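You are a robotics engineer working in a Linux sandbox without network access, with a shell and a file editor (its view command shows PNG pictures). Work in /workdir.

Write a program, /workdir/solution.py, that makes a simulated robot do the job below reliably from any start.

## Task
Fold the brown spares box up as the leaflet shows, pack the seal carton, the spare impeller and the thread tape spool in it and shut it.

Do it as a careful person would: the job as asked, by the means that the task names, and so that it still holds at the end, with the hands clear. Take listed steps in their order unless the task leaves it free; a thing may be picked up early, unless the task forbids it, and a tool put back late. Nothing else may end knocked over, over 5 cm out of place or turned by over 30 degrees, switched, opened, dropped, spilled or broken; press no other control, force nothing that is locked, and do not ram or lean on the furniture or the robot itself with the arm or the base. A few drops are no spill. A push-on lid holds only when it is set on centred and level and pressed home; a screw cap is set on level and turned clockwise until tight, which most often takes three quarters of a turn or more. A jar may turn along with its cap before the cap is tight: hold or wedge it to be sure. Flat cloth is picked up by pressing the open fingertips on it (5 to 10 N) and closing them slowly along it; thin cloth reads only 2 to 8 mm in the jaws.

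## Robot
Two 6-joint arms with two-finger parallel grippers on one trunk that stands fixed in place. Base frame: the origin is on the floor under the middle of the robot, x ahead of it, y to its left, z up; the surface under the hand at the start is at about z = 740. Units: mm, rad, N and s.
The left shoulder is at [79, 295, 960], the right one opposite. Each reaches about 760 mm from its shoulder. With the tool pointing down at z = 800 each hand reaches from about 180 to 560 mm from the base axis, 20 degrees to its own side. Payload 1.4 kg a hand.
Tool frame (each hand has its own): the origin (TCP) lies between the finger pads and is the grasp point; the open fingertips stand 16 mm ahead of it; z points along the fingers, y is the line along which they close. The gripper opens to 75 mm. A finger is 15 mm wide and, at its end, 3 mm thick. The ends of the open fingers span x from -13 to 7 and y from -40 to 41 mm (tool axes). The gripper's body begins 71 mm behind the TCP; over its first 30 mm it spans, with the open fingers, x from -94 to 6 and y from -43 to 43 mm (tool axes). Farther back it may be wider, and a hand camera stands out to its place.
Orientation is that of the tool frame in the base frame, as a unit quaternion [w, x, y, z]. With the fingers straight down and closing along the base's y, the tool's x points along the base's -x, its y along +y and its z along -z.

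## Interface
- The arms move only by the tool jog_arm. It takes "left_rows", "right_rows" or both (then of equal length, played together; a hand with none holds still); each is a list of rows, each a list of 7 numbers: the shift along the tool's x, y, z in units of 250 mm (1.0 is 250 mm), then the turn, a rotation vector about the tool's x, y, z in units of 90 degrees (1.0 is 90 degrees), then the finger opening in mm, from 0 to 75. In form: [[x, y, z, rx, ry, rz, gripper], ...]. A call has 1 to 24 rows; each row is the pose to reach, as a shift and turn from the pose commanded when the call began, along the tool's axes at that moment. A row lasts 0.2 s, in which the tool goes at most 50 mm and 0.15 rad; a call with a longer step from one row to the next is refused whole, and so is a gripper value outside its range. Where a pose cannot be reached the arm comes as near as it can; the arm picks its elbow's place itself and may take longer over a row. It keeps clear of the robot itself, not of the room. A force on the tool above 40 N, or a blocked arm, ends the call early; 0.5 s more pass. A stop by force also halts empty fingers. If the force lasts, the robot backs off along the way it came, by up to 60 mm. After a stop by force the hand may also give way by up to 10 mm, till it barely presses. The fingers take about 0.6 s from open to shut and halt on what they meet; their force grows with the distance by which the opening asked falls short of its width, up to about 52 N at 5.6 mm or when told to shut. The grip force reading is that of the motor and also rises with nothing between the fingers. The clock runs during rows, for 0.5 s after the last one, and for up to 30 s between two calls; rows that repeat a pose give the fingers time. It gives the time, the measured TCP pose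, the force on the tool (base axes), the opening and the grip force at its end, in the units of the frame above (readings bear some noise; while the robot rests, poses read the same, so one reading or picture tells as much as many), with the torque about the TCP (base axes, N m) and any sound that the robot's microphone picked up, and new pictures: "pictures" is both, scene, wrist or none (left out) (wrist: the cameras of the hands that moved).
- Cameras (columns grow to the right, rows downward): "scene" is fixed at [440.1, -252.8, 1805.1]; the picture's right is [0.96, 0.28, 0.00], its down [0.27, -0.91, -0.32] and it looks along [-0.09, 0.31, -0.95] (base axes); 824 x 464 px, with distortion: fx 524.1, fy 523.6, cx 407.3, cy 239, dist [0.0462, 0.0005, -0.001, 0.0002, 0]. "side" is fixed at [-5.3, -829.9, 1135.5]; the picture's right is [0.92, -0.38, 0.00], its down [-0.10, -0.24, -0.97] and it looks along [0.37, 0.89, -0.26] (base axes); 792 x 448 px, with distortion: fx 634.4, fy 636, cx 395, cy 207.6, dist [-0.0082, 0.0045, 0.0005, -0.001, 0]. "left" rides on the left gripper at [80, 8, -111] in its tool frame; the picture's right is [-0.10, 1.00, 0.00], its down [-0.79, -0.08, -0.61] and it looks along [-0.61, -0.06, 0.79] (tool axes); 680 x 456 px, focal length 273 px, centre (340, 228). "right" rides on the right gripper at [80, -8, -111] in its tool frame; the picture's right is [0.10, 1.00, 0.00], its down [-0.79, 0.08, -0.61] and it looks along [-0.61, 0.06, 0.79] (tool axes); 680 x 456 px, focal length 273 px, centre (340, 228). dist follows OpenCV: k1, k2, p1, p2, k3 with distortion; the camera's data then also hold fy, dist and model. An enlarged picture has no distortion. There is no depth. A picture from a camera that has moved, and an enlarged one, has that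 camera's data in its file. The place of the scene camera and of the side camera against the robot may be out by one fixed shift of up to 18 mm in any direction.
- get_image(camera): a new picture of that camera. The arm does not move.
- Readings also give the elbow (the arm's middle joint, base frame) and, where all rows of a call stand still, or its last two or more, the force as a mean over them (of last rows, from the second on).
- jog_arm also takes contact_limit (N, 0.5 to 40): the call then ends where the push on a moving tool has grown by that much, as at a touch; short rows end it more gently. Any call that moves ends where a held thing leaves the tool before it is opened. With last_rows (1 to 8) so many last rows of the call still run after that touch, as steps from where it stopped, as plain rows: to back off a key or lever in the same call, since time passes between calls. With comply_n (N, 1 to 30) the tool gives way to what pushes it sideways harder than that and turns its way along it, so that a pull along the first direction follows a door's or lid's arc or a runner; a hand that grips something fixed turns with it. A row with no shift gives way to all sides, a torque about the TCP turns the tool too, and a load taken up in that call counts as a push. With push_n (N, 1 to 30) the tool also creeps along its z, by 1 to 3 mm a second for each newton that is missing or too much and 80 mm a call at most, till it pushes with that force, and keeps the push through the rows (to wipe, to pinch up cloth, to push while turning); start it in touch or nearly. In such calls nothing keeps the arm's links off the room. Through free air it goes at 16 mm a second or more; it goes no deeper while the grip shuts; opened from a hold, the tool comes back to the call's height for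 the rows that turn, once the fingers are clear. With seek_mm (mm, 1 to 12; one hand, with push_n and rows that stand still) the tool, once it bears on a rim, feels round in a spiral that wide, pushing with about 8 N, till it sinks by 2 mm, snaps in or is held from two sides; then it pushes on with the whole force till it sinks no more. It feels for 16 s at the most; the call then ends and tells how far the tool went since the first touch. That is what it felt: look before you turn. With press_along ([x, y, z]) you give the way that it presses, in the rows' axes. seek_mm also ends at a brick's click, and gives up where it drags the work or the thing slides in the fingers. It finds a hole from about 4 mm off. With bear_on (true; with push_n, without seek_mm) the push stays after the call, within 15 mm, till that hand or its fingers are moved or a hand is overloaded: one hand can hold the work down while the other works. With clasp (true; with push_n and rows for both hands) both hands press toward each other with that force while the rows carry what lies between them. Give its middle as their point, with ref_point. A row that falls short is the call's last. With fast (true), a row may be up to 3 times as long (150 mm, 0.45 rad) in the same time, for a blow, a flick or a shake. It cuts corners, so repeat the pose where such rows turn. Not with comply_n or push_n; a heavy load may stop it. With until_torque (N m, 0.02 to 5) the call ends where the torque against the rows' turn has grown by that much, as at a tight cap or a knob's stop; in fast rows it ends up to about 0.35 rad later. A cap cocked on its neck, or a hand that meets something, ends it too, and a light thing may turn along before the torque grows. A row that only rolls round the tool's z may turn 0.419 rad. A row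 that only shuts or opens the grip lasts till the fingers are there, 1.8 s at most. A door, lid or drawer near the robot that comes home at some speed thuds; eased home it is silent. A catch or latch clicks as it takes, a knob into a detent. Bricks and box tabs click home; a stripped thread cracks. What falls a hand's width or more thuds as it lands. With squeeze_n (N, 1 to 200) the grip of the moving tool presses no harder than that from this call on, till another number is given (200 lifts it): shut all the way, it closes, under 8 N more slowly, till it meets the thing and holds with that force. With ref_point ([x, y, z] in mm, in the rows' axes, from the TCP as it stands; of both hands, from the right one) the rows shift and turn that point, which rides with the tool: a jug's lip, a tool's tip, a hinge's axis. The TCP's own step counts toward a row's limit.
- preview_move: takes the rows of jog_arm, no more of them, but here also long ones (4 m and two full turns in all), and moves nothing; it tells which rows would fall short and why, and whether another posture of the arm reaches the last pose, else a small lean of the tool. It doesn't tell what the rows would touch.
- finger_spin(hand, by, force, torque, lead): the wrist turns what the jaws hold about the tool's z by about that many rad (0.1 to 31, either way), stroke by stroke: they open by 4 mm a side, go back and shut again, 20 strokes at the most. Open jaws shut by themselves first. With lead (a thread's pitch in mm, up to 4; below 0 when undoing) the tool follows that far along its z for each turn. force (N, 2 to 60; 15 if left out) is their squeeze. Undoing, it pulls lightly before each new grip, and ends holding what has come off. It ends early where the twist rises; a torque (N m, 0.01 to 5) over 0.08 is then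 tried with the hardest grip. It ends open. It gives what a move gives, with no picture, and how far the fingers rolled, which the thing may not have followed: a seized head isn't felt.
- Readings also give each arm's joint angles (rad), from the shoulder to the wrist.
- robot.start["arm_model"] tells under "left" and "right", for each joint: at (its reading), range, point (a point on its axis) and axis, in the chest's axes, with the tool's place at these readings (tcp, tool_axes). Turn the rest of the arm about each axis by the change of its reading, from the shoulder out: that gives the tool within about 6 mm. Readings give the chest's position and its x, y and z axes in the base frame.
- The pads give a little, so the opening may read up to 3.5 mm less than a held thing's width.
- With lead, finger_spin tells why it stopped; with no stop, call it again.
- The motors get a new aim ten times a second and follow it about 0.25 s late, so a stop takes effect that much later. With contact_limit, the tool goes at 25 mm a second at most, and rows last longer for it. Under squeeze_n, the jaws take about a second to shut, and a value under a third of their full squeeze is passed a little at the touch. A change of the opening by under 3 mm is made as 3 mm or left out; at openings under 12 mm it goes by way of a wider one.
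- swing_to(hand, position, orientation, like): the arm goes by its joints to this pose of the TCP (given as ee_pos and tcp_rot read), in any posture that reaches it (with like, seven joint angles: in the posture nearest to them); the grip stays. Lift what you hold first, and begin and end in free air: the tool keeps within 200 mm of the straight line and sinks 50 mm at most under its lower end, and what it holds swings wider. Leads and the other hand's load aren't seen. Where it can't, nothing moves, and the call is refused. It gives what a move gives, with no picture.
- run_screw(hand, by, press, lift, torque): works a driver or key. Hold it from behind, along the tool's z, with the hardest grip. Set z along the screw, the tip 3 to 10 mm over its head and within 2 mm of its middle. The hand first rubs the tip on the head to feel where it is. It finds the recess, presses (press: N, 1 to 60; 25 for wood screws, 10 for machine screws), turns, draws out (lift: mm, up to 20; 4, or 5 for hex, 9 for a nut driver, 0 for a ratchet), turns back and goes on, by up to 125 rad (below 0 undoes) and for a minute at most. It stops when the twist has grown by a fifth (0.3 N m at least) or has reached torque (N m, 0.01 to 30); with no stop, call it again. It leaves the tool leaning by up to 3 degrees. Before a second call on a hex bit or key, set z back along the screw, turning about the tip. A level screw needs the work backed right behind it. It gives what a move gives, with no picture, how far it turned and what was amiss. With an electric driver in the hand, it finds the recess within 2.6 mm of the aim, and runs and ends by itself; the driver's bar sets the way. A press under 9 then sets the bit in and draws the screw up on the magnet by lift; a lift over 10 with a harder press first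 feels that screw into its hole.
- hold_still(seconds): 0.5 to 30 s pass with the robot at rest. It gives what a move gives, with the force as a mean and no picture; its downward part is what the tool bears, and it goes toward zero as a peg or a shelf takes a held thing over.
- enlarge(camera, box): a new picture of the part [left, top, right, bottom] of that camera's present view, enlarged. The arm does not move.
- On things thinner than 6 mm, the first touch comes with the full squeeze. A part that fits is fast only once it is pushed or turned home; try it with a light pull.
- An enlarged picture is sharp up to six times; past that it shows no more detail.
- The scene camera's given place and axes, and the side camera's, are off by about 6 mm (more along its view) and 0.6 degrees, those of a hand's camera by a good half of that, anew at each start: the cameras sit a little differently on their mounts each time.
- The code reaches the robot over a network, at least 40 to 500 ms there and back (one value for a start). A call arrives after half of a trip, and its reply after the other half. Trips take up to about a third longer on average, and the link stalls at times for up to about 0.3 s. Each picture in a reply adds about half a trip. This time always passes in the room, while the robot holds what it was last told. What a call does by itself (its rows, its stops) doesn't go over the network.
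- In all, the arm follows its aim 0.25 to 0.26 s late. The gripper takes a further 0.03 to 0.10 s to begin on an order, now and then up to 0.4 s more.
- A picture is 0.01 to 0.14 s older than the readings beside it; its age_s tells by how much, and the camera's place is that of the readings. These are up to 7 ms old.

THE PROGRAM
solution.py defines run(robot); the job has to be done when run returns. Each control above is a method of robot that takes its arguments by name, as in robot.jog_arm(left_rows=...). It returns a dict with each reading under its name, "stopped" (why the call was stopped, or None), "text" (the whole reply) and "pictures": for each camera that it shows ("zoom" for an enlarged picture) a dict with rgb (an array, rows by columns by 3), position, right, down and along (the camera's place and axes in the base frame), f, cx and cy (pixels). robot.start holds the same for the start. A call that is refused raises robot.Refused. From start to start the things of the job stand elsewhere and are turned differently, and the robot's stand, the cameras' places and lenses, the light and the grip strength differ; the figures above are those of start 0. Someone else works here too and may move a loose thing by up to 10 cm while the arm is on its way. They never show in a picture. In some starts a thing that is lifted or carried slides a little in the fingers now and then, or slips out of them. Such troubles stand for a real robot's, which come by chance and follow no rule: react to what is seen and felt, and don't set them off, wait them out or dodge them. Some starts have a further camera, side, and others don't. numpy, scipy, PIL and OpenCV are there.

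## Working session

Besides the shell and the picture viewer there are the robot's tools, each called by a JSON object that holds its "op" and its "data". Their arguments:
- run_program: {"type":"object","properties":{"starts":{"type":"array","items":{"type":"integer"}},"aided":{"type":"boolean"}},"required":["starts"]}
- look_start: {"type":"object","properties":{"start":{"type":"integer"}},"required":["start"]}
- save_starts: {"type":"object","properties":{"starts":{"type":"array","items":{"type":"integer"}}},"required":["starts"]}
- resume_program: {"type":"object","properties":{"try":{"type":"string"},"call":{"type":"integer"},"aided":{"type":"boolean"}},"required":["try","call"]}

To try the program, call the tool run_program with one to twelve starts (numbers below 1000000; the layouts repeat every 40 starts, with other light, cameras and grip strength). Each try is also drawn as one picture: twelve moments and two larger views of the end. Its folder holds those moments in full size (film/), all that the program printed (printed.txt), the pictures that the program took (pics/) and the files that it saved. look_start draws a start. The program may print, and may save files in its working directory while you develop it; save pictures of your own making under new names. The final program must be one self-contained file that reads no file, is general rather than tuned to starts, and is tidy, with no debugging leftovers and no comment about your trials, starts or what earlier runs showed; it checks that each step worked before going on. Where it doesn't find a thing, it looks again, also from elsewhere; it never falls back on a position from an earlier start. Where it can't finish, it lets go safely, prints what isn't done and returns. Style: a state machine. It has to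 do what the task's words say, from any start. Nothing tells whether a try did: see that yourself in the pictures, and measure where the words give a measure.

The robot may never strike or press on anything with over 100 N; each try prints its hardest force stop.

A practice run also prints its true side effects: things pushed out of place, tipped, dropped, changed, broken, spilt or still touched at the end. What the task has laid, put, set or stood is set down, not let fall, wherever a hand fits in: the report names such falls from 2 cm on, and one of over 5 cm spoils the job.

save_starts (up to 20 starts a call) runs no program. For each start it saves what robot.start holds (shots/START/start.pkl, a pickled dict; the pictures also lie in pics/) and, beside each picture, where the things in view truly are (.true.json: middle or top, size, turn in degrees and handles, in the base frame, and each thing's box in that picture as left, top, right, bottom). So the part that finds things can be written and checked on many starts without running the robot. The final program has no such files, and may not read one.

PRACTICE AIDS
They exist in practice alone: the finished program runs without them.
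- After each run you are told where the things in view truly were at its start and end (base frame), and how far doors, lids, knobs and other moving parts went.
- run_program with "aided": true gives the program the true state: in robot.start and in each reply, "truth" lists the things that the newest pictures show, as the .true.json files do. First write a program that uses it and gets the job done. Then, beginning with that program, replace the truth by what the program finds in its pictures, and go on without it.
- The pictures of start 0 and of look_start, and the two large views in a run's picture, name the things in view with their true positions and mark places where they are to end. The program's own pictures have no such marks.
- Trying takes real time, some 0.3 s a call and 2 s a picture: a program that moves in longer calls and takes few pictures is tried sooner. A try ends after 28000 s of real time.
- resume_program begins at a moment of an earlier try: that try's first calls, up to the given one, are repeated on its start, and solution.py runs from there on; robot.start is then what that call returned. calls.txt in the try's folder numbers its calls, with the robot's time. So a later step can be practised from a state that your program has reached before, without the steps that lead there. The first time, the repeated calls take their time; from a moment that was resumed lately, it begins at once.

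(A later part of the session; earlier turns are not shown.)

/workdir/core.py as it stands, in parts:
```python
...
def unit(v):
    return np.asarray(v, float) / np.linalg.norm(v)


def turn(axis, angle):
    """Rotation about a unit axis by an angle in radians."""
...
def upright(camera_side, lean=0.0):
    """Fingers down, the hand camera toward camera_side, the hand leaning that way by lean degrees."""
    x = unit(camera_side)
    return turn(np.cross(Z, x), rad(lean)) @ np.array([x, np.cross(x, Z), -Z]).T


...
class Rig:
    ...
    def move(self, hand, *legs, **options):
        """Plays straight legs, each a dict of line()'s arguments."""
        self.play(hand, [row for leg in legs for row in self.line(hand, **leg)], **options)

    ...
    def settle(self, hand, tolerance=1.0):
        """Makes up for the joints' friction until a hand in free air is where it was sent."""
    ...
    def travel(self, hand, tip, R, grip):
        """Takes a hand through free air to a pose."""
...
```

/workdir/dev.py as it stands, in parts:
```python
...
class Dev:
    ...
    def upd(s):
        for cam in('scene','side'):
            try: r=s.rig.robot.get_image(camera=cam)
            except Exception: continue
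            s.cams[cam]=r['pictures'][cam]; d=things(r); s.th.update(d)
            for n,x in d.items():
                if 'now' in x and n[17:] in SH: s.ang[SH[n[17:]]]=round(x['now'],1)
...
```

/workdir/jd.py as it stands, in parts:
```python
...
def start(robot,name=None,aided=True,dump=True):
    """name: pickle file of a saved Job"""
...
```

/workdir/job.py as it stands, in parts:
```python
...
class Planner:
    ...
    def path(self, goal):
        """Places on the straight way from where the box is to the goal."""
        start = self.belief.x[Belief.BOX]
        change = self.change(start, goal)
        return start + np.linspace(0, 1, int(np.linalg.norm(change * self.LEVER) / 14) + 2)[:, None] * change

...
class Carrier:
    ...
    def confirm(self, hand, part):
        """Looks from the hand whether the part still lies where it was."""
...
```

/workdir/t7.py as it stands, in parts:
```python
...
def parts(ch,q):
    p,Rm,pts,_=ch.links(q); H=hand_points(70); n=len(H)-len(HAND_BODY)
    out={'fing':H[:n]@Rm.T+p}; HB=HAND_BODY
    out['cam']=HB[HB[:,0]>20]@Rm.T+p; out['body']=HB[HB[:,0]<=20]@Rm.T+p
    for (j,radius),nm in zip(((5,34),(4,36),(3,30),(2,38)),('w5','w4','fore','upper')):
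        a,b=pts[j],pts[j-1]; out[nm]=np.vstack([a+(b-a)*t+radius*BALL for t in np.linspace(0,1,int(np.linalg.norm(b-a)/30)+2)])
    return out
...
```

{"op": "run_program", "data": {"starts": [8,11,15,16,17,25], "aided": true}}

```text
start 8: the program ran to its end; ended at 2144 s after 923 calls; force stops 0; side effects: none; picture: runs/092_start8/film.png
truly, at the start (base frame, mm): brown spares box middle [289.0, 144.0, 741.0], turned -2.0 degrees; seal carton middle [404.0, -82.0, 752.0], turned -87.0 degrees; brown spares box inside top [289.0, 146.0, 743.0], turned -2.0 degrees; spare impeller middle [283.0, -108.0, 751.0], turned 29.0 degrees; thread tape spool middle [533.0, -60.0, 749.0], turned 134.0 degrees; brown spares box right side middle [403.0, 139.0, 741.0], turned to -0.0 degrees (shut 90.0, open 0.0); brown spares box inner wall middle [283.0, -11.0, 741.0], turned to -0.0 degrees (shut 90.0, open 0.0); brown spares box right back ear middle [407.0, 232.0, 741.0], turned to 0.0 degrees (shut 90.0, open 0.0); brown spares box back wall middle [293.0, 238.0, 741.0], turned to -0.0 degrees (shut 90.0, open 0.0); brown spares box wall top middle [284.0, 19.0, 741.0], turned to -0.0 degrees (shut 90.0, open 0.0); brown spares box right front ear middle [399.0, 47.0, 741.0], turned to -0.0 degrees (shut 90.0, open 0.0); brown spares box front wall middle [285.0, 50.0, 741.0], turned to -0.0 degrees (shut 90.0, open 0.0); brown spares box right lid wing middle [399.0, 326.0, 741.0], turned to 0.0 degrees (shut 90.0, open 0.0); brown spares box lid middle [297.0, 327.0, 741.0], turned to -0.0 degrees (shut 90.0, open 0.0); brown spares box left side middle [175.0, 149.0, 741.0], turned to -0.0 degrees (shut 90.0, open 0.0); leaflet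 middle [605.0, 262.0, 873.0], turned -84.0 degrees
truly, at the end (base frame, mm): brown spares box middle [360.0, 111.0, 741.0], turned 12.0 degrees; seal carton middle [232.0, -382.0, 752.0], turned -20.0 degrees; brown spares box inside top [360.0, 113.0, 743.0], turned 12.0 degrees; spare impeller middle [358.0, 123.0, 754.0], turned 86.0 degrees; thread tape spool middle [358.0, -386.0, 749.0], turned -153.0 degrees; brown spares box lid flap middle [322.0, 297.0, 881.0], turned to 71.0 degrees (shut 90.0, open 0.0); brown spares box left lid wing middle [251.0, 233.0, 836.0], turned to 88.9 degrees (shut 90.0, open 0.0); brown spares box lid middle [329.0, 261.0, 819.0], turned to 0.1 degrees (shut 90.0, open 0.0); brown spares box right lid wing middle [412.0, 267.0, 836.0], turned to 89.9 degrees (shut 90.0, open 0.0); brown spares box back wall middle [343.0, 196.0, 760.0], turned to 41.7 degrees (shut 90.0, open 0.0); brown spares box left back ear middle [291.0, 162.0, 770.0], turned to 87.8 degrees (shut 90.0, open 0.0); brown spares box right back ear middle [404.0, 185.0, 770.0], turned to 88.2 degrees (shut 90.0, open 0.0); brown spares box left side middle [275.0, 93.0, 769.0], turned to 88.8 degrees (shut 90.0, open 0.0); leaflet middle [607.0, 264.0, 873.0], turned -83.0 degrees; brown spares box right side middle [446.0, 129.0, 769.0], turned to 88.7 degrees (shut 90.0, open 0.0)
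truly, parts that move: brown spares box right side turns from 90 (shut) to 0 (open) degrees: -0 at the start, -0 to 149.2 on the way, 88.7 at the end; brown spares box inner wall turns from 90 (shut) to 0 (open) degrees: -0 at the start, -0.2 to 101.5 on the way, 99.2 at the end; brown spares box right back ear turns from 90 (shut) to 0 (open) degrees: 0 at the start, -31.8 to 147.8 on the way, 88.2 at the end; brown spares box back wall turns from 90 (shut) to 0 (open) degrees: -0 at the start, -1 to 90.4 on the way, 41.7 at the end; brown spares box wall top turns from 90 (shut) to 0 (open) degrees: -0 at the start, -1.5 to 97.8 on the way, 79.9 at the end; brown spares box right front ear turns from 90 (shut) to 0 (open) degrees: -0 at the start, -31.4 to 147.5 on the way, 89.6 at the end; brown spares box front wall turns from 90 (shut) to 0 (open) degrees: -0 at the start, -1.5 to 90.5 on the way, 89.6 at the end; brown spares box right lid wing turns from 90 (shut) to 0 (open) degrees: 0 at the start, 0 to 150.7 on the way, 89.9 at the end
While turning the back ears in: the box does not look as expected.
While folding the wings and the flap: a move was stopped: out of reach.
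While packing the parts: a move was stopped: out of reach.
While packing the parts: a move was stopped: out of reach.
While packing the parts: a move was stopped: out of reach.
While packing the parts: a move was stopped: out of reach.
While packing the parts: a move was stopped: out of reach.
While packing the parts: a move was stopped: out of reach.
Not done: packing the parts; shutting the lid

start 11: the program ran to its end; ended at 1882 s after 946 calls; force stops 0; side effects: none; picture: runs/092_start11/film.png
truly, at the start (base frame, mm): brown spares box middle [313.0, 235.0, 741.0], turned -1.0 degrees; seal carton middle [301.0, -77.0, 752.0], turned -96.0 degrees; brown spares box inside top [313.0, 237.0, 743.0], turned -1.0 degrees; spare impeller middle [355.0, -182.0, 751.0], turned 112.0 degrees; thread tape spool middle [480.0, -58.0, 749.0], turned -35.0 degrees; brown spares box back wall middle [314.0, 330.0, 741.0], turned to -0.0 degrees (shut 90.0, open 0.0); brown spares box inner wall middle [311.0, 80.0, 741.0], turned to -0.0 degrees (shut 90.0, open 0.0); brown spares box left side middle [199.0, 236.0, 741.0], turned to -0.0 degrees (shut 90.0, open 0.0); brown spares box front wall middle [312.0, 141.0, 741.0], turned to -0.0 degrees (shut 90.0, open 0.0); brown spares box right side middle [427.0, 234.0, 741.0], turned to -0.0 degrees (shut 90.0, open 0.0); brown spares box left back ear middle [200.0, 329.0, 741.0], turned to 0.0 degrees (shut 90.0, open 0.0); brown spares box right back ear middle [428.0, 327.0, 741.0], turned to 0.0 degrees (shut 90.0, open 0.0); brown spares box wall top middle [312.0, 110.0, 741.0], turned to -0.0 degrees (shut 90.0, open 0.0); brown spares box left front ear middle [198.0,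 144.0, 741.0], turned to -0.0 degrees (shut 90.0, open 0.0); brown spares box right front ear middle [426.0, 142.0, 741.0], turned to -0.0 degrees (shut 90.0, open 0.0); brown spares box lid middle [314.0, 419.0, 741.0], turned to -0.0 degrees (shut 90.0, open 0.0)
truly, at the end (base frame, mm): brown spares box middle [450.0, 282.0, 741.0], turned 35.0 degrees; brown spares box inside top [449.0, 283.0, 743.0], turned 35.0 degrees; brown spares box back wall middle [411.0, 337.0, 769.0], turned to 87.9 degrees (shut 90.0, open 0.0); brown spares box lid middle [446.0, 287.0, 793.0], turned to 95.2 degrees (shut 90.0, open 0.0); brown spares box left lid wing middle [380.0, 239.0, 773.0], turned to 89.6 degrees (shut 90.0, open 0.0); brown spares box left side middle [379.0, 232.0, 769.0], turned to 89.8 degrees (shut 90.0, open 0.0); brown spares box right side middle [521.0, 331.0, 769.0], turned to 89.8 degrees (shut 90.0, open 0.0); brown spares box wall top middle [487.0, 230.0, 797.0], turned to 79.5 degrees (shut 90.0, open 0.0); brown spares box lid flap middle [482.0, 236.0, 767.0], turned to 84.6 degrees (shut 90.0, open 0.0); brown spares box inner wall middle [484.0, 233.0, 771.0], turned to 99.6 degrees (shut 90.0, open 0.0); brown spares box front wall middle [488.0, 227.0, 769.0], turned to 89.6 degrees (shut 90.0, open 0.0)
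truly, parts that move: brown spares box back wall turns from 90 (shut) to 0 (open) degrees: -0 at the start, -1.4 to 90.5 on the way, 87.9 at the end; brown spares box inner wall turns from 90 (shut) to 0 (open) degrees: -0 at the start, -0 to 107.5 on the way, 99.6 at the end; brown spares box left side turns from 90 (shut) to 0 (open) degrees: -0 at the start, -0 to 145.8 on the way, 89.8 at the end; brown spares box front wall turns from 90 (shut) to 0 (open) degrees: -0 at the start, -1.5 to 90.5 on the way, 89.6 at the end; brown spares box right side turns from 90 (shut) to 0 (open) degrees: -0 at the start, -0 to 149 on the way, 89.8 at the end; brown spares box left back ear turns from 90 (shut) to 0 (open) degrees: 0 at the start, -22 to 147.7 on the way, 89.5 at the end; brown spares box right back ear turns from 90 (shut) to 0 (open) degrees: 0 at the start, -30.5 to 147.5 on the way, 89.5 at the end; brown spares box wall top turns from 90 (shut) to 0 (open) degrees: -0 at the start, -1.8 to 97.9 on the way, 79.5 at the end
The box is folded, packed and shut.

start 15: the program ran to its end; ended at 1970 s after 1013 calls; force stops 0; side effects: none; picture: runs/092_start15/film.png
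truly, at the start (base frame, mm): brown spares box middle [422.0, 42.0, 741.0], turned 34.0 degrees; seal carton middle [326.0, -178.0, 752.0], turned -99.0 degrees; brown spares box inside top [421.0, 43.0, 743.0], turned 34.0 degrees; spare impeller middle [545.0, -195.0, 751.0], turned -108.0 degrees; thread tape spool middle [392.0, -341.0, 749.0], turned 55.0 degrees; brown spares box left back ear middle [276.0, 56.0, 741.0], turned to 0.0 degrees (shut 90.0, open 0.0); brown spares box back wall middle [370.0, 120.0, 741.0], turned to -0.0 degrees (shut 90.0, open 0.0); brown spares box left side middle [327.0, -21.0, 741.0], turned to -0.0 degrees (shut 90.0, open 0.0); brown spares box left lid wing middle [234.0, 140.0, 741.0], turned to 0.0 degrees (shut 90.0, open 0.0); brown spares box lid middle [321.0, 194.0, 741.0], turned to -0.0 degrees (shut 90.0, open 0.0); brown spares box left front ear middle [378.0, -99.0, 741.0], turned to -0.0 degrees (shut 90.0, open 0.0); brown spares box right back ear middle [466.0, 182.0, 741.0], turned to 0.0 degrees (shut 90.0, open 0.0); brown spares box front wall middle [474.0, -37.0, 741.0], turned to -0.0 degrees (shut 90.0, open 0.0); brown spares box right side middle [518.0, 105.0, 741.0], turned to -0.0 degrees (shut 90.0, open 0.0); brown spares box right lid wing middle [405.0, 253.0, 741.0], turned to 0.0 degrees (shut 90.0, open 0.0); brown spares box lid flap middle [275.0, 265.0, 741.0], turned to -0.0 degrees (shut 90.0, open 0.0)
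truly, at the end (base frame, mm): brown spares box back wall middle [395.0, 124.0, 769.0], turned to 87.8 degrees (shut 90.0, open 0.0); brown spares box left lid wing middle [297.0, 89.0, 774.0], turned to 88.3 degrees (shut 90.0, open 0.0); brown spares box left side middle [292.0, 85.0, 769.0], turned to 89.7 degrees (shut 90.0, open 0.0); brown spares box lid middle [377.0, 66.0, 794.0], turned to 94.0 degrees (shut 90.0, open 0.0)
truly, parts that move: brown spares box left back ear turns from 90 (shut) to 0 (open) degrees: 0 at the start, -22.9 to 147.8 on the way, 89.5 at the end; brown spares box back wall turns from 90 (shut) to 0 (open) degrees: -0 at the start, -1.2 to 90.5 on the way, 87.8 at the end; brown spares box left side turns from 90 (shut) to 0 (open) degrees: -0 at the start, -0 to 146.1 on the way, 89.7 at the end; brown spares box left lid wing turns from 90 (shut) to 0 (open) degrees: 0 at the start, 0 to 148.5 on the way, 88.3 at the end; brown spares box lid turns from 90 (shut) to 0 (open) degrees: -0 at the start, -0.7 to 94 on the way, 94 at the end; brown spares box left front ear turns from 90 (shut) to 0 (open) degrees: -0 at the start, -22.6 to 148.2 on the way, 89.6 at the end; brown spares box right back ear turns from 90 (shut) to 0 (open) degrees: 0 at the start, -27.8 to 147.5 on the way, 89.5 at the end; brown spares box front wall turns from 90 (shut) to 0 (open) degrees: -0 at the start, -0.5 to 90.4 on the way, 89.5 at the end
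The box is folded, packed and shut.

start 16: the program ran to its end; ended at 2410 s after 1067 calls; force stops 0; side effects: none; picture: runs/092_start16/film.png
truly, at the start (base frame, mm): brown spares box middle [467.0, 157.0, 741.0], turned -9.0 degrees; seal carton middle [424.0, -114.0, 752.0], turned -102.0 degrees; brown spares box inside top [468.0, 159.0, 743.0], turned -9.0 degrees; spare impeller middle [623.0, -53.0, 751.0], turned -101.0 degrees; thread tape spool middle [578.0, -142.0, 749.0], turned 11.0 degrees; brown spares box left side middle [355.0, 176.0, 741.0], turned to -0.0 degrees (shut 90.0, open 0.0); brown spares box left back ear middle [370.0, 267.0, 741.0], turned to 0.0 degrees (shut 90.0, open 0.0); brown spares box left front ear middle [340.0, 85.0, 741.0], turned to -0.0 degrees (shut 90.0, open 0.0); brown spares box back wall middle [483.0, 250.0, 741.0], turned to -0.0 degrees (shut 90.0, open 0.0); brown spares box front wall middle [452.0, 64.0, 741.0], turned to -0.0 degrees (shut 90.0, open 0.0); brown spares box wall top middle [447.0, 34.0, 741.0], turned to -0.0 degrees (shut 90.0, open 0.0); brown spares box left lid wing middle [397.0, 358.0, 741.0], turned to 0.0 degrees (shut 90.0, open 0.0); brown spares box inner wall middle [442.0, 4.0, 741.0], turned to -0.0 degrees (shut 90.0, open 0.0); brown spares box lid middle [497.0, 338.0, 741.0], turned to -0.0 degrees (shut 90.0, open 0.0); brown spares box right side middle [580.0, 139.0, 741.0], turned to -0.0 degrees (shut 90.0, open 0.0); brown spares box right back ear middle [595.0, 230.0, 741.0], turned to 0.0 degrees (shut 90.0, open 0.0)
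truly, at the end (base frame, mm): brown spares box middle [412.0, 196.0, 741.0], turned 20.0 degrees; brown spares box inside top [411.0, 198.0, 743.0], turned 20.0 degrees; brown spares box back wall middle [389.0, 260.0, 769.0], turned to 87.8 degrees (shut 90.0, open 0.0); brown spares box lid middle [409.0, 203.0, 794.0], turned to 94.3 degrees (shut 90.0, open 0.0); brown spares box left lid wing middle [332.0, 173.0, 774.0], turned to 88.5 degrees (shut 90.0, open 0.0); brown spares box left side middle [330.0, 167.0, 769.0], turned to 89.7 degrees (shut 90.0, open 0.0); brown spares box right lid wing middle [488.0, 229.0, 774.0], turned to 88.2 degrees (shut 90.0, open 0.0); brown spares box right side middle [493.0, 226.0, 769.0], turned to 89.7 degrees (shut 90.0, open 0.0); brown spares box wall top middle [433.0, 136.0, 797.0], turned to 80.0 degrees (shut 90.0, open 0.0); brown spares box lid flap middle [430.0, 144.0, 769.0], turned to 85.5 degrees (shut 90.0, open 0.0); brown spares box inner wall middle [432.0, 140.0, 771.0], turned to 99.1 degrees (shut 90.0, open 0.0); brown spares box front wall middle [434.0, 133.0, 769.0], turned to 89.6 degrees (shut 90.0, open 0.0)
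truly, parts that move: brown spares box left side turns from 90 (shut) to 0 (open) degrees: -0 at the start, -0 to 145.6 on the way, 89.7 at the end; brown spares box left back ear turns from 90 (shut) to 0 (open) degrees: 0 at the start, -21.5 to 148.4 on the way, 89.5 at the end; brown spares box left front ear turns from 90 (shut) to 0 (open) degrees: -0 at the start, -21.3 to 147.8 on the way, 89.6 at the end; brown spares box back wall turns from 90 (shut) to 0 (open) degrees: -0 at the start, -0.8 to 90.4 on the way, 87.8 at the end; brown spares box front wall turns from 90 (shut) to 0 (open) degrees: -0 at the start, -1.1 to 90.5 on the way, 89.6 at the end; brown spares box wall top turns from 90 (shut) to 0 (open) degrees: -0 at the start, -1.6 to 97.7 on the way, 80 at the end; brown spares box left lid wing turns from 90 (shut) to 0 (open) degrees: 0 at the start, 0 to 149.8 on the way, 88.5 at the end; brown spares box inner wall turns from 90 (shut) to 0 (open) degrees: -0 at the start, -0.5 to 109.9 on the way, 99.1 at the end
While standing the sides up: the edge of panel L does not come up.
While packing the parts: the seal carton has been moved.
The box is folded, packed and shut.

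start 17: the program ran to its end; ended at 1968 s after 926 calls; force stops 1, the hardest at 40 N; side effects: none; picture: runs/092_start17/film.png
truly, at the start (base frame, mm): brown spares box middle [501.0, 168.0, 741.0], turned 6.0 degrees; seal carton middle [492.0, -160.0, 752.0], turned -97.0 degrees; brown spares box inside top [501.0, 170.0, 743.0], turned 6.0 degrees; spare impeller middle [474.0, -79.0, 751.0], turned -96.0 degrees; thread tape spool middle [711.0, -24.0, 749.0], turned -173.0 degrees; brown spares box left side middle [388.0, 157.0, 741.0], turned to -0.0 degrees (shut 90.0, open 0.0); brown spares box left back ear middle [379.0, 249.0, 741.0], turned to 0.0 degrees (shut 90.0, open 0.0); brown spares box left front ear middle [397.0, 65.0, 741.0], turned to -0.0 degrees (shut 90.0, open 0.0); brown spares box back wall middle [492.0, 262.0, 741.0], turned to -0.0 degrees (shut 90.0, open 0.0); brown spares box left lid wing middle [381.0, 344.0, 741.0], turned to 0.0 degrees (shut 90.0, open 0.0); brown spares box front wall middle [511.0, 75.0, 741.0], turned to -0.0 degrees (shut 90.0, open 0.0); brown spares box wall top middle [514.0, 44.0, 741.0], turned to -0.0 degrees (shut 90.0, open 0.0); brown spares box lid middle [484.0, 351.0, 741.0], turned to -0.0 degrees (shut 90.0, open 0.0); brown spares box inner wall middle [517.0, 14.0, 741.0], turned to -0.0 degrees (shut 90.0, open 0.0); brown spares box right side middle [615.0, 180.0, 741.0], turned to -0.0 degrees (shut 90.0, open 0.0); brown spares box right back ear middle [606.0, 272.0, 741.0], turned to 0.0 degrees (shut 90.0, open 0.0)
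truly, at the end (base frame, mm): brown spares box middle [402.0, 202.0, 741.0], turned 28.0 degrees; seal carton middle [361.0, 176.0, 755.0], turned -62.0 degrees; brown spares box inside top [401.0, 203.0, 743.0], turned 28.0 degrees; spare impeller middle [388.0, 223.0, 754.0], turned 81.0 degrees; thread tape spool middle [710.0, -25.0, 749.0], turned -173.0 degrees; brown spares box lid flap middle [315.0, 367.0, 884.0], turned to 72.4 degrees (shut 90.0, open 0.0); brown spares box lid middle [331.0, 336.0, 821.0], turned to 0.3 degrees (shut 90.0, open 0.0); brown spares box left lid wing middle [263.0, 287.0, 838.0], turned to 86.6 degrees (shut 90.0, open 0.0); brown spares box right lid wing middle [410.0, 364.0, 838.0], turned to 88.9 degrees (shut 90.0, open 0.0); brown spares box back wall middle [361.0, 278.0, 760.0], turned to 42.9 degrees (shut 90.0, open 0.0); brown spares box left back ear middle [321.0, 231.0, 770.0], turned to 88.3 degrees (shut 90.0, open 0.0); brown spares box right back ear middle [423.0, 285.0, 769.0], turned to 88.1 degrees (shut 90.0, open 0.0); brown spares box left side middle [325.0, 161.0, 769.0], turned to 88.7 degrees (shut 90.0, open 0.0); brown spares box right side middle [479.0, 242.0, 769.0], turned to 89.1 degrees (shut 90.0, open 0.0); brown spares box wall top middle [431.0, 145.0, 797.0], turned to 79.9 degrees (shut 90.0, open 0.0); brown spares box inner wall middle [430.0, 149.0, 771.0], turned to 99.3 degrees (shut 90.0, open 0.0)
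truly, parts that move: brown spares box left side turns from 90 (shut) to 0 (open) degrees: -0 at the start, -0 to 144.7 on the way, 88.7 at the end; brown spares box left back ear turns from 90 (shut) to 0 (open) degrees: 0 at the start, -19.3 to 147.9 on the way, 88.3 at the end; brown spares box left front ear turns from 90 (shut) to 0 (open) degrees: -0 at the start, -19 to 147.6 on the way, 89.6 at the end; brown spares box back wall turns from 90 (shut) to 0 (open) degrees: -0 at the start, -1 to 90.4 on the way, 42.9 at the end; brown spares box left lid wing turns from 90 (shut) to 0 (open) degrees: 0 at the start, 0 to 147.8 on the way, 86.6 at the end; brown spares box front wall turns from 90 (shut) to 0 (open) degrees: -0 at the start, -2.4 to 90.6 on the way, 89.6 at the end; brown spares box wall top turns from 90 (shut) to 0 (open) degrees: -0 at the start, -1.6 to 97.4 on the way, 79.9 at the end; brown spares box lid turns from 90 (shut) to 0 (open) degrees: -0 at the start, -1 to 9.8 on the way, 0.3 at the end
While folding the wings and the flap: the left hand cannot reach [354. 217. 757.].
While packing the parts: a move was stopped: stopped in row 13 (right hand): the force on the tool passed its 
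Not done: packing the parts; shutting the lid

start 25: the program ran to its end; ended at 1937 s after 875 calls; force stops 0; side effects: none; picture: runs/092_start25/film.png
truly, at the start (base frame, mm): brown spares box middle [368.0, 178.0, 741.0], turned -23.0 degrees; seal carton middle [419.0, -62.0, 752.0], turned -112.0 degrees; brown spares box inside top [368.0, 180.0, 743.0], turned -23.0 degrees; spare impeller middle [338.0, -80.0, 751.0], turned 173.0 degrees; thread tape spool middle [380.0, -208.0, 749.0], turned -115.0 degrees; brown spares box inner wall middle [307.0, 35.0, 741.0], turned to -0.0 degrees (shut 90.0, open 0.0); brown spares box wall top middle [319.0, 63.0, 741.0], turned to -0.0 degrees (shut 90.0, open 0.0); brown spares box left side middle [263.0, 223.0, 741.0], turned to -0.0 degrees (shut 90.0, open 0.0); brown spares box front wall middle [331.0, 91.0, 741.0], turned to -0.0 degrees (shut 90.0, open 0.0); brown spares box left front ear middle [226.0, 138.0, 741.0], turned to -0.0 degrees (shut 90.0, open 0.0); brown spares box right front ear middle [436.0, 48.0, 741.0], turned to -0.0 degrees (shut 90.0, open 0.0); brown spares box left back ear middle [299.0, 308.0, 741.0], turned to 0.0 degrees (shut 90.0, open 0.0); brown spares box back wall middle [404.0, 265.0, 741.0], turned to -0.0 degrees (shut 90.0, open 0.0); brown spares box right side middle [473.0, 134.0, 741.0], turned to -0.0 degrees (shut 90.0, open 0.0); brown spares box right back ear middle [509.0, 219.0, 741.0], turned to 0.0 degrees (shut 90.0, open 0.0); brown spares box left lid wing middle [346.0, 390.0, 741.0], turned to 0.0 degrees (shut 90.0, open 0.0)
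truly, at the end (base frame, mm): brown spares box inside top [373.0, 260.0, 743.0], turned 13.0 degrees; brown spares box left back ear middle [303.0, 307.0, 769.0], turned to 89.5 degrees (shut 90.0, open 0.0); brown spares box back wall middle [357.0, 324.0, 769.0], turned to 87.8 degrees (shut 90.0, open 0.0); brown spares box lid middle [371.0, 265.0, 794.0], turned to 94.4 degrees (shut 90.0, open 0.0); brown spares box left lid wing middle [292.0, 244.0, 774.0], turned to 89.4 degrees (shut 90.0, open 0.0); brown spares box left side middle [289.0, 238.0, 769.0], turned to 89.7 degrees (shut 90.0, open 0.0); brown spares box right lid wing middle [452.0, 282.0, 774.0], turned to 88.2 degrees (shut 90.0, open 0.0); brown spares box wall top middle [388.0, 196.0, 797.0], turned to 81.4 degrees (shut 90.0, open 0.0); brown spares box right side middle [457.0, 278.0, 769.0], turned to 89.7 degrees (shut 90.0, open 0.0); brown spares box lid flap middle [386.0, 205.0, 769.0], turned to 85.4 degrees (shut 90.0, open 0.0); brown spares box inner wall middle [387.0, 200.0, 770.0], turned to 97.8 degrees (shut 90.0, open 0.0); brown spares box front wall middle [389.0, 193.0, 769.0], turned to 89.5 degrees (shut 90.0, open 0.0)
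truly, parts that move: brown spares box inner wall turns from 90 (shut) to 0 (open) degrees: -0 at the start, -0 to 103.2 on the way, 97.8 at the end; brown spares box wall top turns from 90 (shut) to 0 (open) degrees: -0 at the start, -1.9 to 97.6 on the way, 81.4 at the end; brown spares box left side turns from 90 (shut) to 0 (open) degrees: -0 at the start, -0 to 145.8 on the way, 89.7 at the end; brown spares box front wall turns from 90 (shut) to 0 (open) degrees: -0 at the start, -1 to 90.5 on the way, 89.5 at the end; brown spares box left front ear turns from 90 (shut) to 0 (open) degrees: -0 at the start, -21.9 to 147.9 on the way, 89.6 at the end; brown spares box right front ear turns from 90 (shut) to 0 (open) degrees: -0 at the start, -29.7 to 148.1 on the way, 89.6 at the end; brown spares box left back ear turns from 90 (shut) to 0 (open) degrees: 0 at the start, -22.1 to 147.7 on the way, 89.5 at the end; brown spares box back wall turns from 90 (shut) to 0 (open) degrees: -0 at the start, -1.5 to 90.4 on the way, 87.8 at the end
While turning the front ears in: a move was stopped: out of reach.
The box is folded, packed and shut.
```

```bash
cd /workdir; awk '/== PACK/{f=1} f' runs/092_start8/log.txt | cut -c1-200 | head -24; echo; grep -n -B1 "out of reach" runs/092_start8/log.txt runs/092_start25/log.txt | grep "#" | cut -c1-220 | head -4;  grep -n "aside" runs/092_start8/log.txt; echo; awk '/== PACK/{f=1} f' runs/092_start17/log.txt | cut -c1-200 | tail -22
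```

```text
== PACK call 757 t=1767 box (381,260,13)
slide left ('R', 1, 0) [320. 200.] 12.56
 seen {} fit 0.99 {'RB': 88.2, 'B': 43.2} [322, 191] 11.0
plan right ('spare impeller', 225, 24, array([-3. , 11.7]), np.float64(8.0)) None
 picked spare impeller [ 487.6 -381.8] 180 24 true [466.0, -390.0, 751.0] yaw -27.0 tilt 0 inbox [   5.7 -608.5   11. ] {} [322, 191] 11.0 [  30.  -603.8    3.1] F[-0.3 -0.1  2.2] g50.8/16.2
 put spare impeller [-3.  11.7  0. ] true [320.0, 203.0, 755.0] yaw 85.0 tilt 1 inbox [ 0.   3.3 15. ] {} [322, 191] 11.0 [-1.  12.9  6.9] F[-1.  -0.3  0.2] g50.8/16.7
 packed spare impeller [-3.7 12.4  0. ] true [319.0, 204.0, 754.0] yaw 85.0 tilt 0 inbox [-0.7  4.5 14. ] {} [321, 192] 11.0
== PACK call 802 t=1851 box (321,200,13)
slide left ('R', 1, 0) [360. 120.] 13.13
 seen {} fit 1.00 {'B': 41.7} [360, 111] 12.0
plan right ('seal carton', 180, 0, array([-57.5,   2. ]), np.float64(7.3)) None
  # 818 right hand out of reach, approached as far as the arm can: row 16 (row 16: the arm would meet the robot's body; short by 11.0 mm and 0.07 rad)
While packing the parts: a move was stopped: out of reach.
== RECOVER call 818 t=1891 box (363,121,13)
== PACK call 832 t=1924 box (363,122,13)
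plan right ('seal carton', 180, 0, array([-57.5,   2. ]), np.float64(7.3)) None
  # 835 right hand out of reach, approached as far as the arm can: row 1 (row 1: the arm would meet the robot's body; short by 12.0 mm and 0.017 rad)
While packing the parts: a move was stopped: out of reach.
== RECOVER call 835 t=1932 box (363,122,13)
== PACK call 849 t=1965 box (364,121,13)
plan right ('seal carton', 180, 0, array([-57.5,   2. ]), np.float64(7.3)) None
  # 853 right hand out of reach, approached as far as the arm can: row 1 (row 1: the arm would meet the robot's body; short by 10.0 mm and 0.017 rad)
While packing the parts: a move was stopped: out of reach.
== RECOVER call 853 t=1974 box (364,121,13)

runs/092_start8/log.txt:101:  # 538 left hand out of reach, approached as far as the arm can: row 21 (row 21: the arm would meet the robot's body; short by 4.0 mm and 0.0 rad)
runs/092_start8/log.txt:154:  # 818 right hand out of reach, approached as far as the arm can: row 16 (row 16: the arm would meet the robot's body; short by 11.0 mm and 0.07 rad)
runs/092_start8/log.txt:159:  # 835 right hand out of reach, approached as far as the arm can: row 1 (row 1: the arm would meet the robot's body; short by 12.0 mm and 0.017 rad)
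runs/092_start8/log.txt:164:  # 853 right hand out of reach, approached as far as the arm can: row 1 (row 1: the arm would meet the robot's body; short by 10.0 mm and 0.017 rad)
20:aside right seal carton [ 260. -376.]
22:aside right thread tape spool [ 385. -376.]
24:aside right spare impeller [ 485. -376.]

== PACK call 823 t=1765 box (457,258,27)
slide left ('L', 1, 0) [400. 200.] 27.14
 seen {} fit 1.00 {'B': 42.9} [402, 202] 28.0
plan right ('seal carton', 180, 24, array([-52.3,  -4. ]), np.float64(4.1)) None
 picked seal carton [ 486.3 -163. ] 180 24 true [492.0, -160.0, 752.0] yaw -97.0 tilt 0 inbox [ -84.4 -360.9   12. ] {} [402, 202] 28.0 [ -90.7 -361.     2. ] F[-0.9 -0.3  1.1] g54.6/16.6
  settle [0.1 0.7 1.7] -> [-0.2 -1.   1.5] 6 calls; trim [-0.  -2.2 -4.5  4.2  1.3  0. ]
 put seal carton [-52.  -4.   0.] true [361.0, 176.0, 759.0] yaw -62.0 tilt 0 inbox [-45.6  -3.3  19. ] {} [402, 202] 28.0 [-49.4  -2.5  10. ] F[-0.6  0.8 -0.6] g54.6/16.5
 packed seal carton [-52.  -4.   0.] true [361.0, 176.0, 755.0] yaw -62.0 tilt 0 inbox [-45.6  -3.3  15. ] {} [402, 202] 28.0
== PACK call 868 t=1842 box (400,200,27)
  # 874 stopped in row 13 (right hand): the force on the tool passed its limit at 40 N (the readings are from after the stop); the commanded pose is now the measured one
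While packing the parts: a move was stopped: stopped in row 13 (right hand): the force on the tool passed its limit at 40 N (the readings are from after the stop); the commanded pose is now the measur
== RECOVER call 874 t=1860 box (400,200,27)
== PACK call 887 t=1892 box (400,201,27)
 pulled thread tape spool true [714.0, -23.0, 749.0] yaw -173.0 tilt 0 inbox [ 176.4 -343.     9. ] {} [402, 202] 28.0 [  69.3 -339.3   61. ] F[ 0.5 -0.7 -0.9] g75.0/0.1
== PACK call 896 t=1911 box (400,201,27)
 pulled thread tape spool true [712.0, -24.0, 749.0] yaw -173.0 tilt 0 inbox [ 174.3 -343.1    9. ] {} [402, 202] 28.0 [  69.8 -340.6   59.7] F[ 0.1  0.4 -1. ] g75.0/0.1
== PACK call 905 t=1927 box (400,201,27)
 pulled thread tape spool true [713.0, -24.0, 749.0] yaw -173.0 tilt 0 inbox [ 175.1 -343.7    9. ] {} [402, 202] 28.0 [  67.1 -339.2   58.1] F[ 0.4 -0.5 -0.1] g75.0/0.0
== PACK call 914 t=1942 box (400,201,27)
  settle [-0.9  0.7  1.5] -> [-0.9  0.7  1.5] 0 calls; trim [0. 0. 0. 0. 0. 0.]
 pulled thread tape spool true [710.0, -25.0, 749.0] yaw -173.0 tilt 0 inbox [ 171.9 -343.2    9. ] {} [402, 202] 28.0 [  69.7 -338.1   64.4] F[ 0.7 -0.1 -0.9] g75.0/0.0
Not done: packing the parts; shutting the lid
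```

```bash
cd /workdir && ls runs/092_start17/ | head -30 | tr '\n' ' '; ls runs/092_start17/pics | tail -12 | tr '\n' ' '; grep -E "^ *(87[0-9]|88[7-9]|89[0-6])\b" runs/092_start17/calls.txt | cut -c1-150; cat mont.py | head -20
```

```text
calls.txt film film.png log.txt pics printed.txt s0.pkl s100.pkl s130.pkl s14.pkl s208.pkl s230.pkl s264.pkl s289.pkl s321.pkl s362.pkl s470.pkl s553.pkl s607.pkl s679.pkl s691.pkl s721.pkl s752.pkl s791.pkl s823.pkl s868.pkl s874.pkl s887.pkl s896.pkl s905.pkl 942_side.json 942_side.png 943_right.json 943_right.png 945_right.json 945_right.png 949_scene.json 949_scene.png 950_side.json 950_side.png 951_right.json 951_right.png 870 1853.4 s jog_arm
871 1853.6 s get_image
872 1855.4 s jog_arm
873 1856.5 s jog_arm
874 1859.8 s jog_arm
875 1861.7 s jog_arm
876 1864.0 s jog_arm
877 1864.9 s swing_to
878 1870.5 s jog_arm
879 1872.0 s jog_arm
887 1892.6 s get_image
888 1898.8 s jog_arm
889 1900.5 s jog_arm
890 1900.7 s get_image
891 1902.6 s jog_arm
892 1908.2 s jog_arm
893 1911.3 s jog_arm
894 1911.5 s get_image
895 1911.8 s get_image
896 1912.0 s get_image
import sys,glob,cv2,numpy as np
d=sorted(glob.glob('runs/*'))[-1] if sys.argv[1]=='-' else glob.glob('runs/'+sys.argv[1]+'*')[0]
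cols=int(sys.argv[2]); W=1560//cols; ims=[]
for pat in sys.argv[3:]:
    for f in sorted(glob.glob(d+'/'+pat+'.png')):
        i=cv2.imread(f); i=cv2.resize(i,(W,int(W*.57)),interpolation=cv2.INTER_AREA)
        i=np.clip(i*(110/max(60,i.mean()))**.7,0,255).astype('u1')
        cv2.putText(i,f.split('/')[-1][:-4],(3,14),0,.5,(0,255,255)); ims.append(i)
while len(ims)%cols: ims.append(0*ims[0])
cv2.imwrite('m.png',np.vstack([np.hstack(ims[i:i+cols]) for i in range(0,len(ims),cols)]))
```

```bash
cd /workdir && ls runs/092_start17/pics/*.png | xargs -n1 basename | tail -22 | tr '\n' ' '; python - <<'EOF'
import cv2,numpy as np,glob
fs=sorted(glob.glob('runs/092_start17/pics/*_right.png'))[-2:]+sorted(glob.glob('runs/092_start17/pics/*_scene.png'))[-1:]+sorted(glob.glob('runs/092_start17/pics/*_side.png'))[-1:]
ims=[cv2.resize(cv2.imread(f),(640,400)) for f in fs]; print(fs)
cv2.imwrite('m.png',np.vstack([np.hstack(ims[:2]),np.hstack(ims[2:])]))
EOF
```

```text
896_scene.png 897_side.png 900_right.png 909_scene.png 912_left.png 916_right.png 919_right.png 923_scene.png 924_side.png 925_right.png 927_right.png 932_scene.png 933_side.png 934_right.png 936_right.png 941_scene.png 942_side.png 943_right.png 945_right.png 949_scene.png 950_side.png 951_right.png ['runs/092_start17/pics/945_right.png', 'runs/092_start17/pics/951_right.png', 'runs/092_start17/pics/949_scene.png', 'runs/092_start17/pics/950_side.png']
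```

View /workdir/m.png

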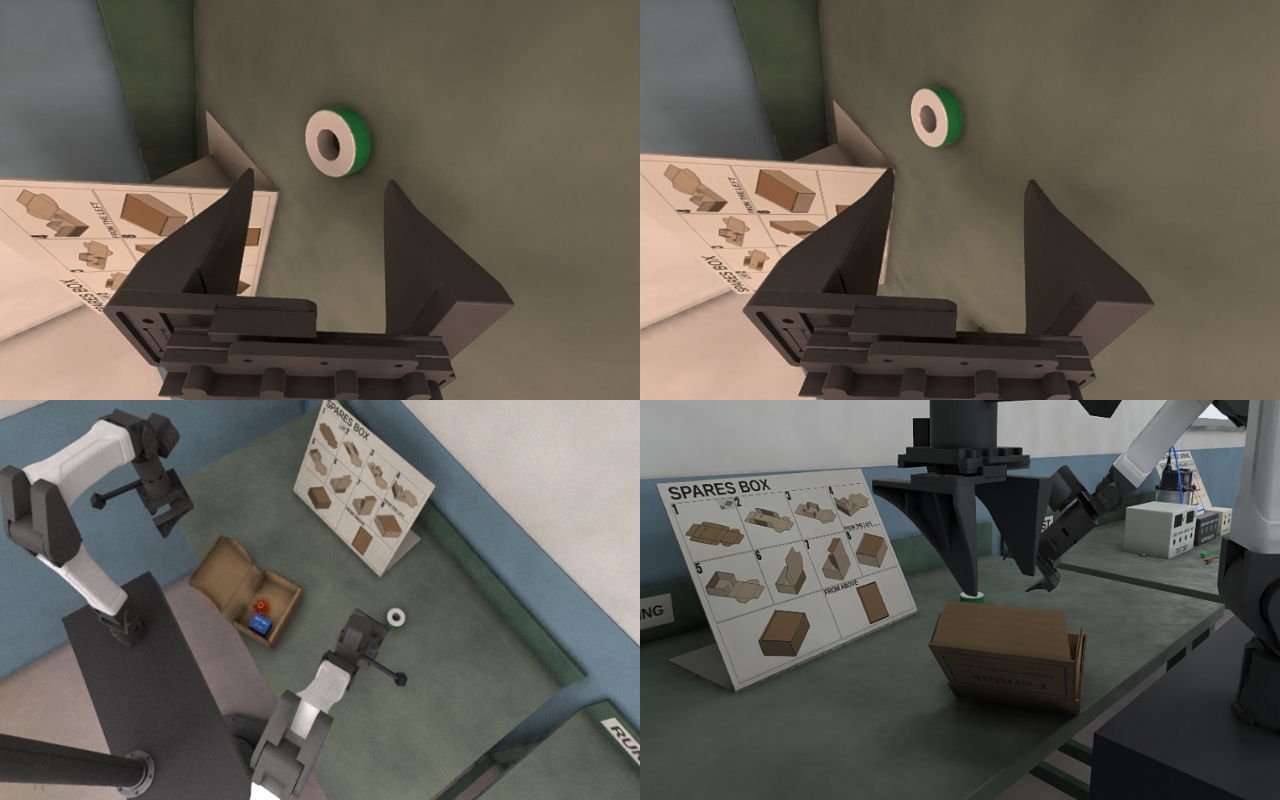

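```bash
cd /workdir && cat > solution.py <<'EOF'
import sys; sys.path.insert(0,'/workdir')
from jd import *
def run(robot):
    J,d=start(robot,'092_17_887'); rig=J.rig; part=J.scout.parts[2]; C=J.folder.carrier; hand='right'
    def say(t):
        d.upd(); a=rig.arms[hand]; x=d.th['thread tape spool']; tip=rig.tip(hand)[0]-[*place[:2],BENCH]
        print(t,'tip out/side/up',np.array([-tip@home,tip@np.cross(Z,home),tip[2]]),'F',np.array([-a.felt@home,a.felt[2]]),'true',x['centre'],x['tilt'],'eased',round(a.eased,2))
    def pic():
        P=d.cams['scene']; dd=np.array(d.th['thread tape spool']['centre'])-P['position']; z=dd@P['along']; u=P['cx']+P['f']*(dd@P['right'])/z; v=P['cy']+P['f']*(dd@P['down'])/z
        r=robot.enlarge(camera='scene',box=[int(u-70),int(v-40),int(u+70),int(v+40)]); cv2.imwrite(f'e{d.n:02d}.png',r['pictures']['zoom']['rgb'][...,::-1]); d.n+=1
        cv2.imwrite(f'e{d.n:02d}.png',robot.get_image(camera=hand)['pictures'][hand]['rgb'][...,::-1]); d.n+=1
    trees, home = C.trees(hand, part), unit([*rig.arms[hand].chain.foot[:2] - part.place[:2], 0])
    def poses(R):
        tip = np.array([*part.place[:2], BENCH + part.height]) + 15 * home
        return [(tip + 35 * Z + 20 * home, R), (tip, R), (tip + 80 * home, R), (tip + 80 * home + 50 * Z, R)]
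    K=[(lean,roll) for lean in (48, 54, 60) for roll in (-90, -65, 65, 90)]
    turns = [upright(home, lean) @ turn(Z, rad(roll)) for lean,roll in K]
    worth = [C.worth(hand, poses(R), 0, trees) for R in turns]; print(np.array(worth),K[np.argmax(worth)],part.place)
    R = turns[np.argmax(worth)]
    rig.travel(hand, *poses(R)[0], 75); C.confirm(hand, part); place=part.place; print(place)
    _, on, nearer, off = (tip for tip, _ in poses(R))
    rig.move(hand, dict(tip=on + 14 * Z, grip=0, rows=5)); rig.settle(hand, 2); say('above'); pic()
    rig.move(hand, dict(tip=on - 1.5 * Z, step=3)); say('on'); 
    rig.move(hand,dict(force=-4 * Z, rows=2)); say('press'); pic()
    for k in(1,2,3): rig.move(hand, dict(tip=on+10*k*home, force=1.5 * home - 4 * Z, step=3)); say('drag')
    pic()
EOF
```

```text
(no output)
```

{"op": "resume_program", "data": {"try": "092_start17", "call": 887, "aided": true}}

```text
start 17: the program ran to its end; ended at 1915 s after 27 calls; force stops 1, the hardest at 40 N; side effects: none; picture: runs/093_start17/film.png
truly, at the start (base frame, mm): brown spares box middle [501.0, 168.0, 741.0], turned 6.0 degrees; seal carton middle [492.0, -160.0, 752.0], turned -97.0 degrees; brown spares box inside top [501.0, 170.0, 743.0], turned 6.0 degrees; spare impeller middle [474.0, -79.0, 751.0], turned -96.0 degrees; thread tape spool middle [711.0, -24.0, 749.0], turned -173.0 degrees; brown spares box left side middle [388.0, 157.0, 741.0], turned to -0.0 degrees (shut 90.0, open 0.0); brown spares box left back ear middle [379.0, 249.0, 741.0], turned to 0.0 degrees (shut 90.0, open 0.0); brown spares box left front ear middle [397.0, 65.0, 741.0], turned to -0.0 degrees (shut 90.0, open 0.0); brown spares box back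 wall middle [492.0, 262.0, 741.0], turned to -0.0 degrees (shut 90.0, open 0.0); brown spares box left lid wing middle [381.0, 344.0, 741.0], turned to 0.0 degrees (shut 90.0, open 0.0); brown spares box front wall middle [511.0, 75.0, 741.0], turned to -0.0 degrees (shut 90.0, open 0.0); brown spares box wall top middle [514.0, 44.0, 741.0], turned to -0.0 degrees (shut 90.0, open 0.0); brown spares box lid middle [484.0, 351.0, 741.0], turned to -0.0 degrees (shut 90.0, open 0.0); brown spares box inner wall middle [517.0, 14.0, 741.0], turned to -0.0 degrees (shut 90.0, open 0.0); brown spares box right side middle [615.0, 180.0, 741.0], turned to -0.0 degrees (shut 90.0, open 0.0); brown spares box right back ear middle [606.0, 272.0, 741.0], turned to 0.0 degrees (shut 90.0, open 0.0)
truly, at the end (base frame, mm): brown spares box middle [402.0, 202.0, 741.0], turned 28.0 degrees; seal carton middle [361.0, 176.0, 755.0], turned -62.0 degrees; brown spares box inside top [401.0, 203.0, 743.0], turned 28.0 degrees; spare impeller middle [388.0, 223.0, 754.0], turned 81.0 degrees; thread tape spool middle [711.0, -25.0, 749.0], turned -173.0 degrees; brown spares box lid flap middle [315.0, 367.0, 884.0], turned to 72.4 degrees (shut 90.0, open 0.0); brown spares box lid middle [331.0, 336.0, 821.0], turned to 0.3 degrees (shut 90.0, open 0.0); brown spares box left lid wing middle [263.0, 287.0, 838.0], turned to 86.6 degrees (shut 90.0, open 0.0); brown spares box right lid wing middle [410.0, 364.0, 838.0], turned to 88.9 degrees (shut 90.0, open 0.0); brown spares box right front ear middle [482.0, 172.0, 769.0], turned to 89.6 degrees (shut 90.0, open 0.0); brown spares box front wall middle [433.0, 142.0, 769.0], turned to 89.6 degrees (shut 90.0, open 0.0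); brown spares box back wall middle [361.0, 278.0, 760.0], turned to 42.9 degrees (shut 90.0, open 0.0); brown spares box wall top middle [431.0, 145.0, 797.0], turned to 79.9 degrees (shut 90.0, open 0.0); brown spares box inner wall middle [430.0, 149.0, 771.0], turned to 99.3 degrees (shut 90.0, open 0.0); brown spares box left back ear middle [321.0, 231.0, 770.0], turned to 88.3 degrees (shut 90.0, open 0.0); brown spares box right back ear middle [423.0, 285.0, 769.0], turned to 88.1 degrees (shut 90.0, open 0.0)
truly, parts that move: brown spares box left side turns from 90 (shut) to 0 (open) degrees: -0 at the start, -0 to 144.7 on the way, 88.7 at the end; brown spares box left back ear turns from 90 (shut) to 0 (open) degrees: 0 at the start, -19.3 to 147.9 on the way, 88.3 at the end; brown spares box left front ear turns from 90 (shut) to 0 (open) degrees: -0 at the start, -19 to 147.6 on the way, 89.6 at the end; brown spares box back wall turns from 90 (shut) to 0 (open) degrees: -0 at the start, -1 to 44.5 on the way, 42.9 at the end; brown spares box left lid wing turns from 90 (shut) to 0 (open) degrees: 0 at the start, 0 to 147.8 on the way, 86.6 at the end; brown spares box front wall turns from 90 (shut) to 0 (open) degrees: -0 at the start, -2.4 to 90.6 on the way, 89.6 at the end; brown spares box wall top turns from 90 (shut) to 0 (open) degrees: -0 at the start, -1.6 to 97.4 on the way, 79.9 at the end; brown spares box lid turns from 90 (shut) to 0 (open) degrees: -0 at the start, -1 to 9.8 on the way, 0.3 at the end
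[55. 55. 55. 55. 55. 55. 55. 55. 55. 55. 55. 55.] (48, -90) [705.2 -30.7   0. ]
[706.9 -30.2   0. ]
above tip out/side/up [-15.3  -0.2  33.1] F [-4.2  1.1] true [714.0, -23.0, 749.0] 0 eased 1.0
on tip out/side/up [-14.8   1.2  17.8] F [-3.4  1.7] true [714.0, -23.0, 749.0] 0 eased 1.0
press tip out/side/up [-14.7  -0.5  16.9] F [-0.4  2.7] true [714.0, -23.0, 749.0] 0 eased 1.0
drag tip out/side/up [-25.6   1.3  16. ] F [2.7 4.3] true [710.0, -25.0, 749.0] 0 eased 1.0
drag tip out/side/up [-43.7   1.    0.8] F [4.3 2. ] true [711.0, -25.0, 749.0] 0 eased 1.0
drag tip out/side/up [-53.6   2.4   1.2] F [4.9 2.3] true [711.0, -25.0, 749.0] 0 eased 1.0
```

```bash
cd /workdir && python mont.py 093 2 'e0[2-5]'
```

```text
(no output)
```

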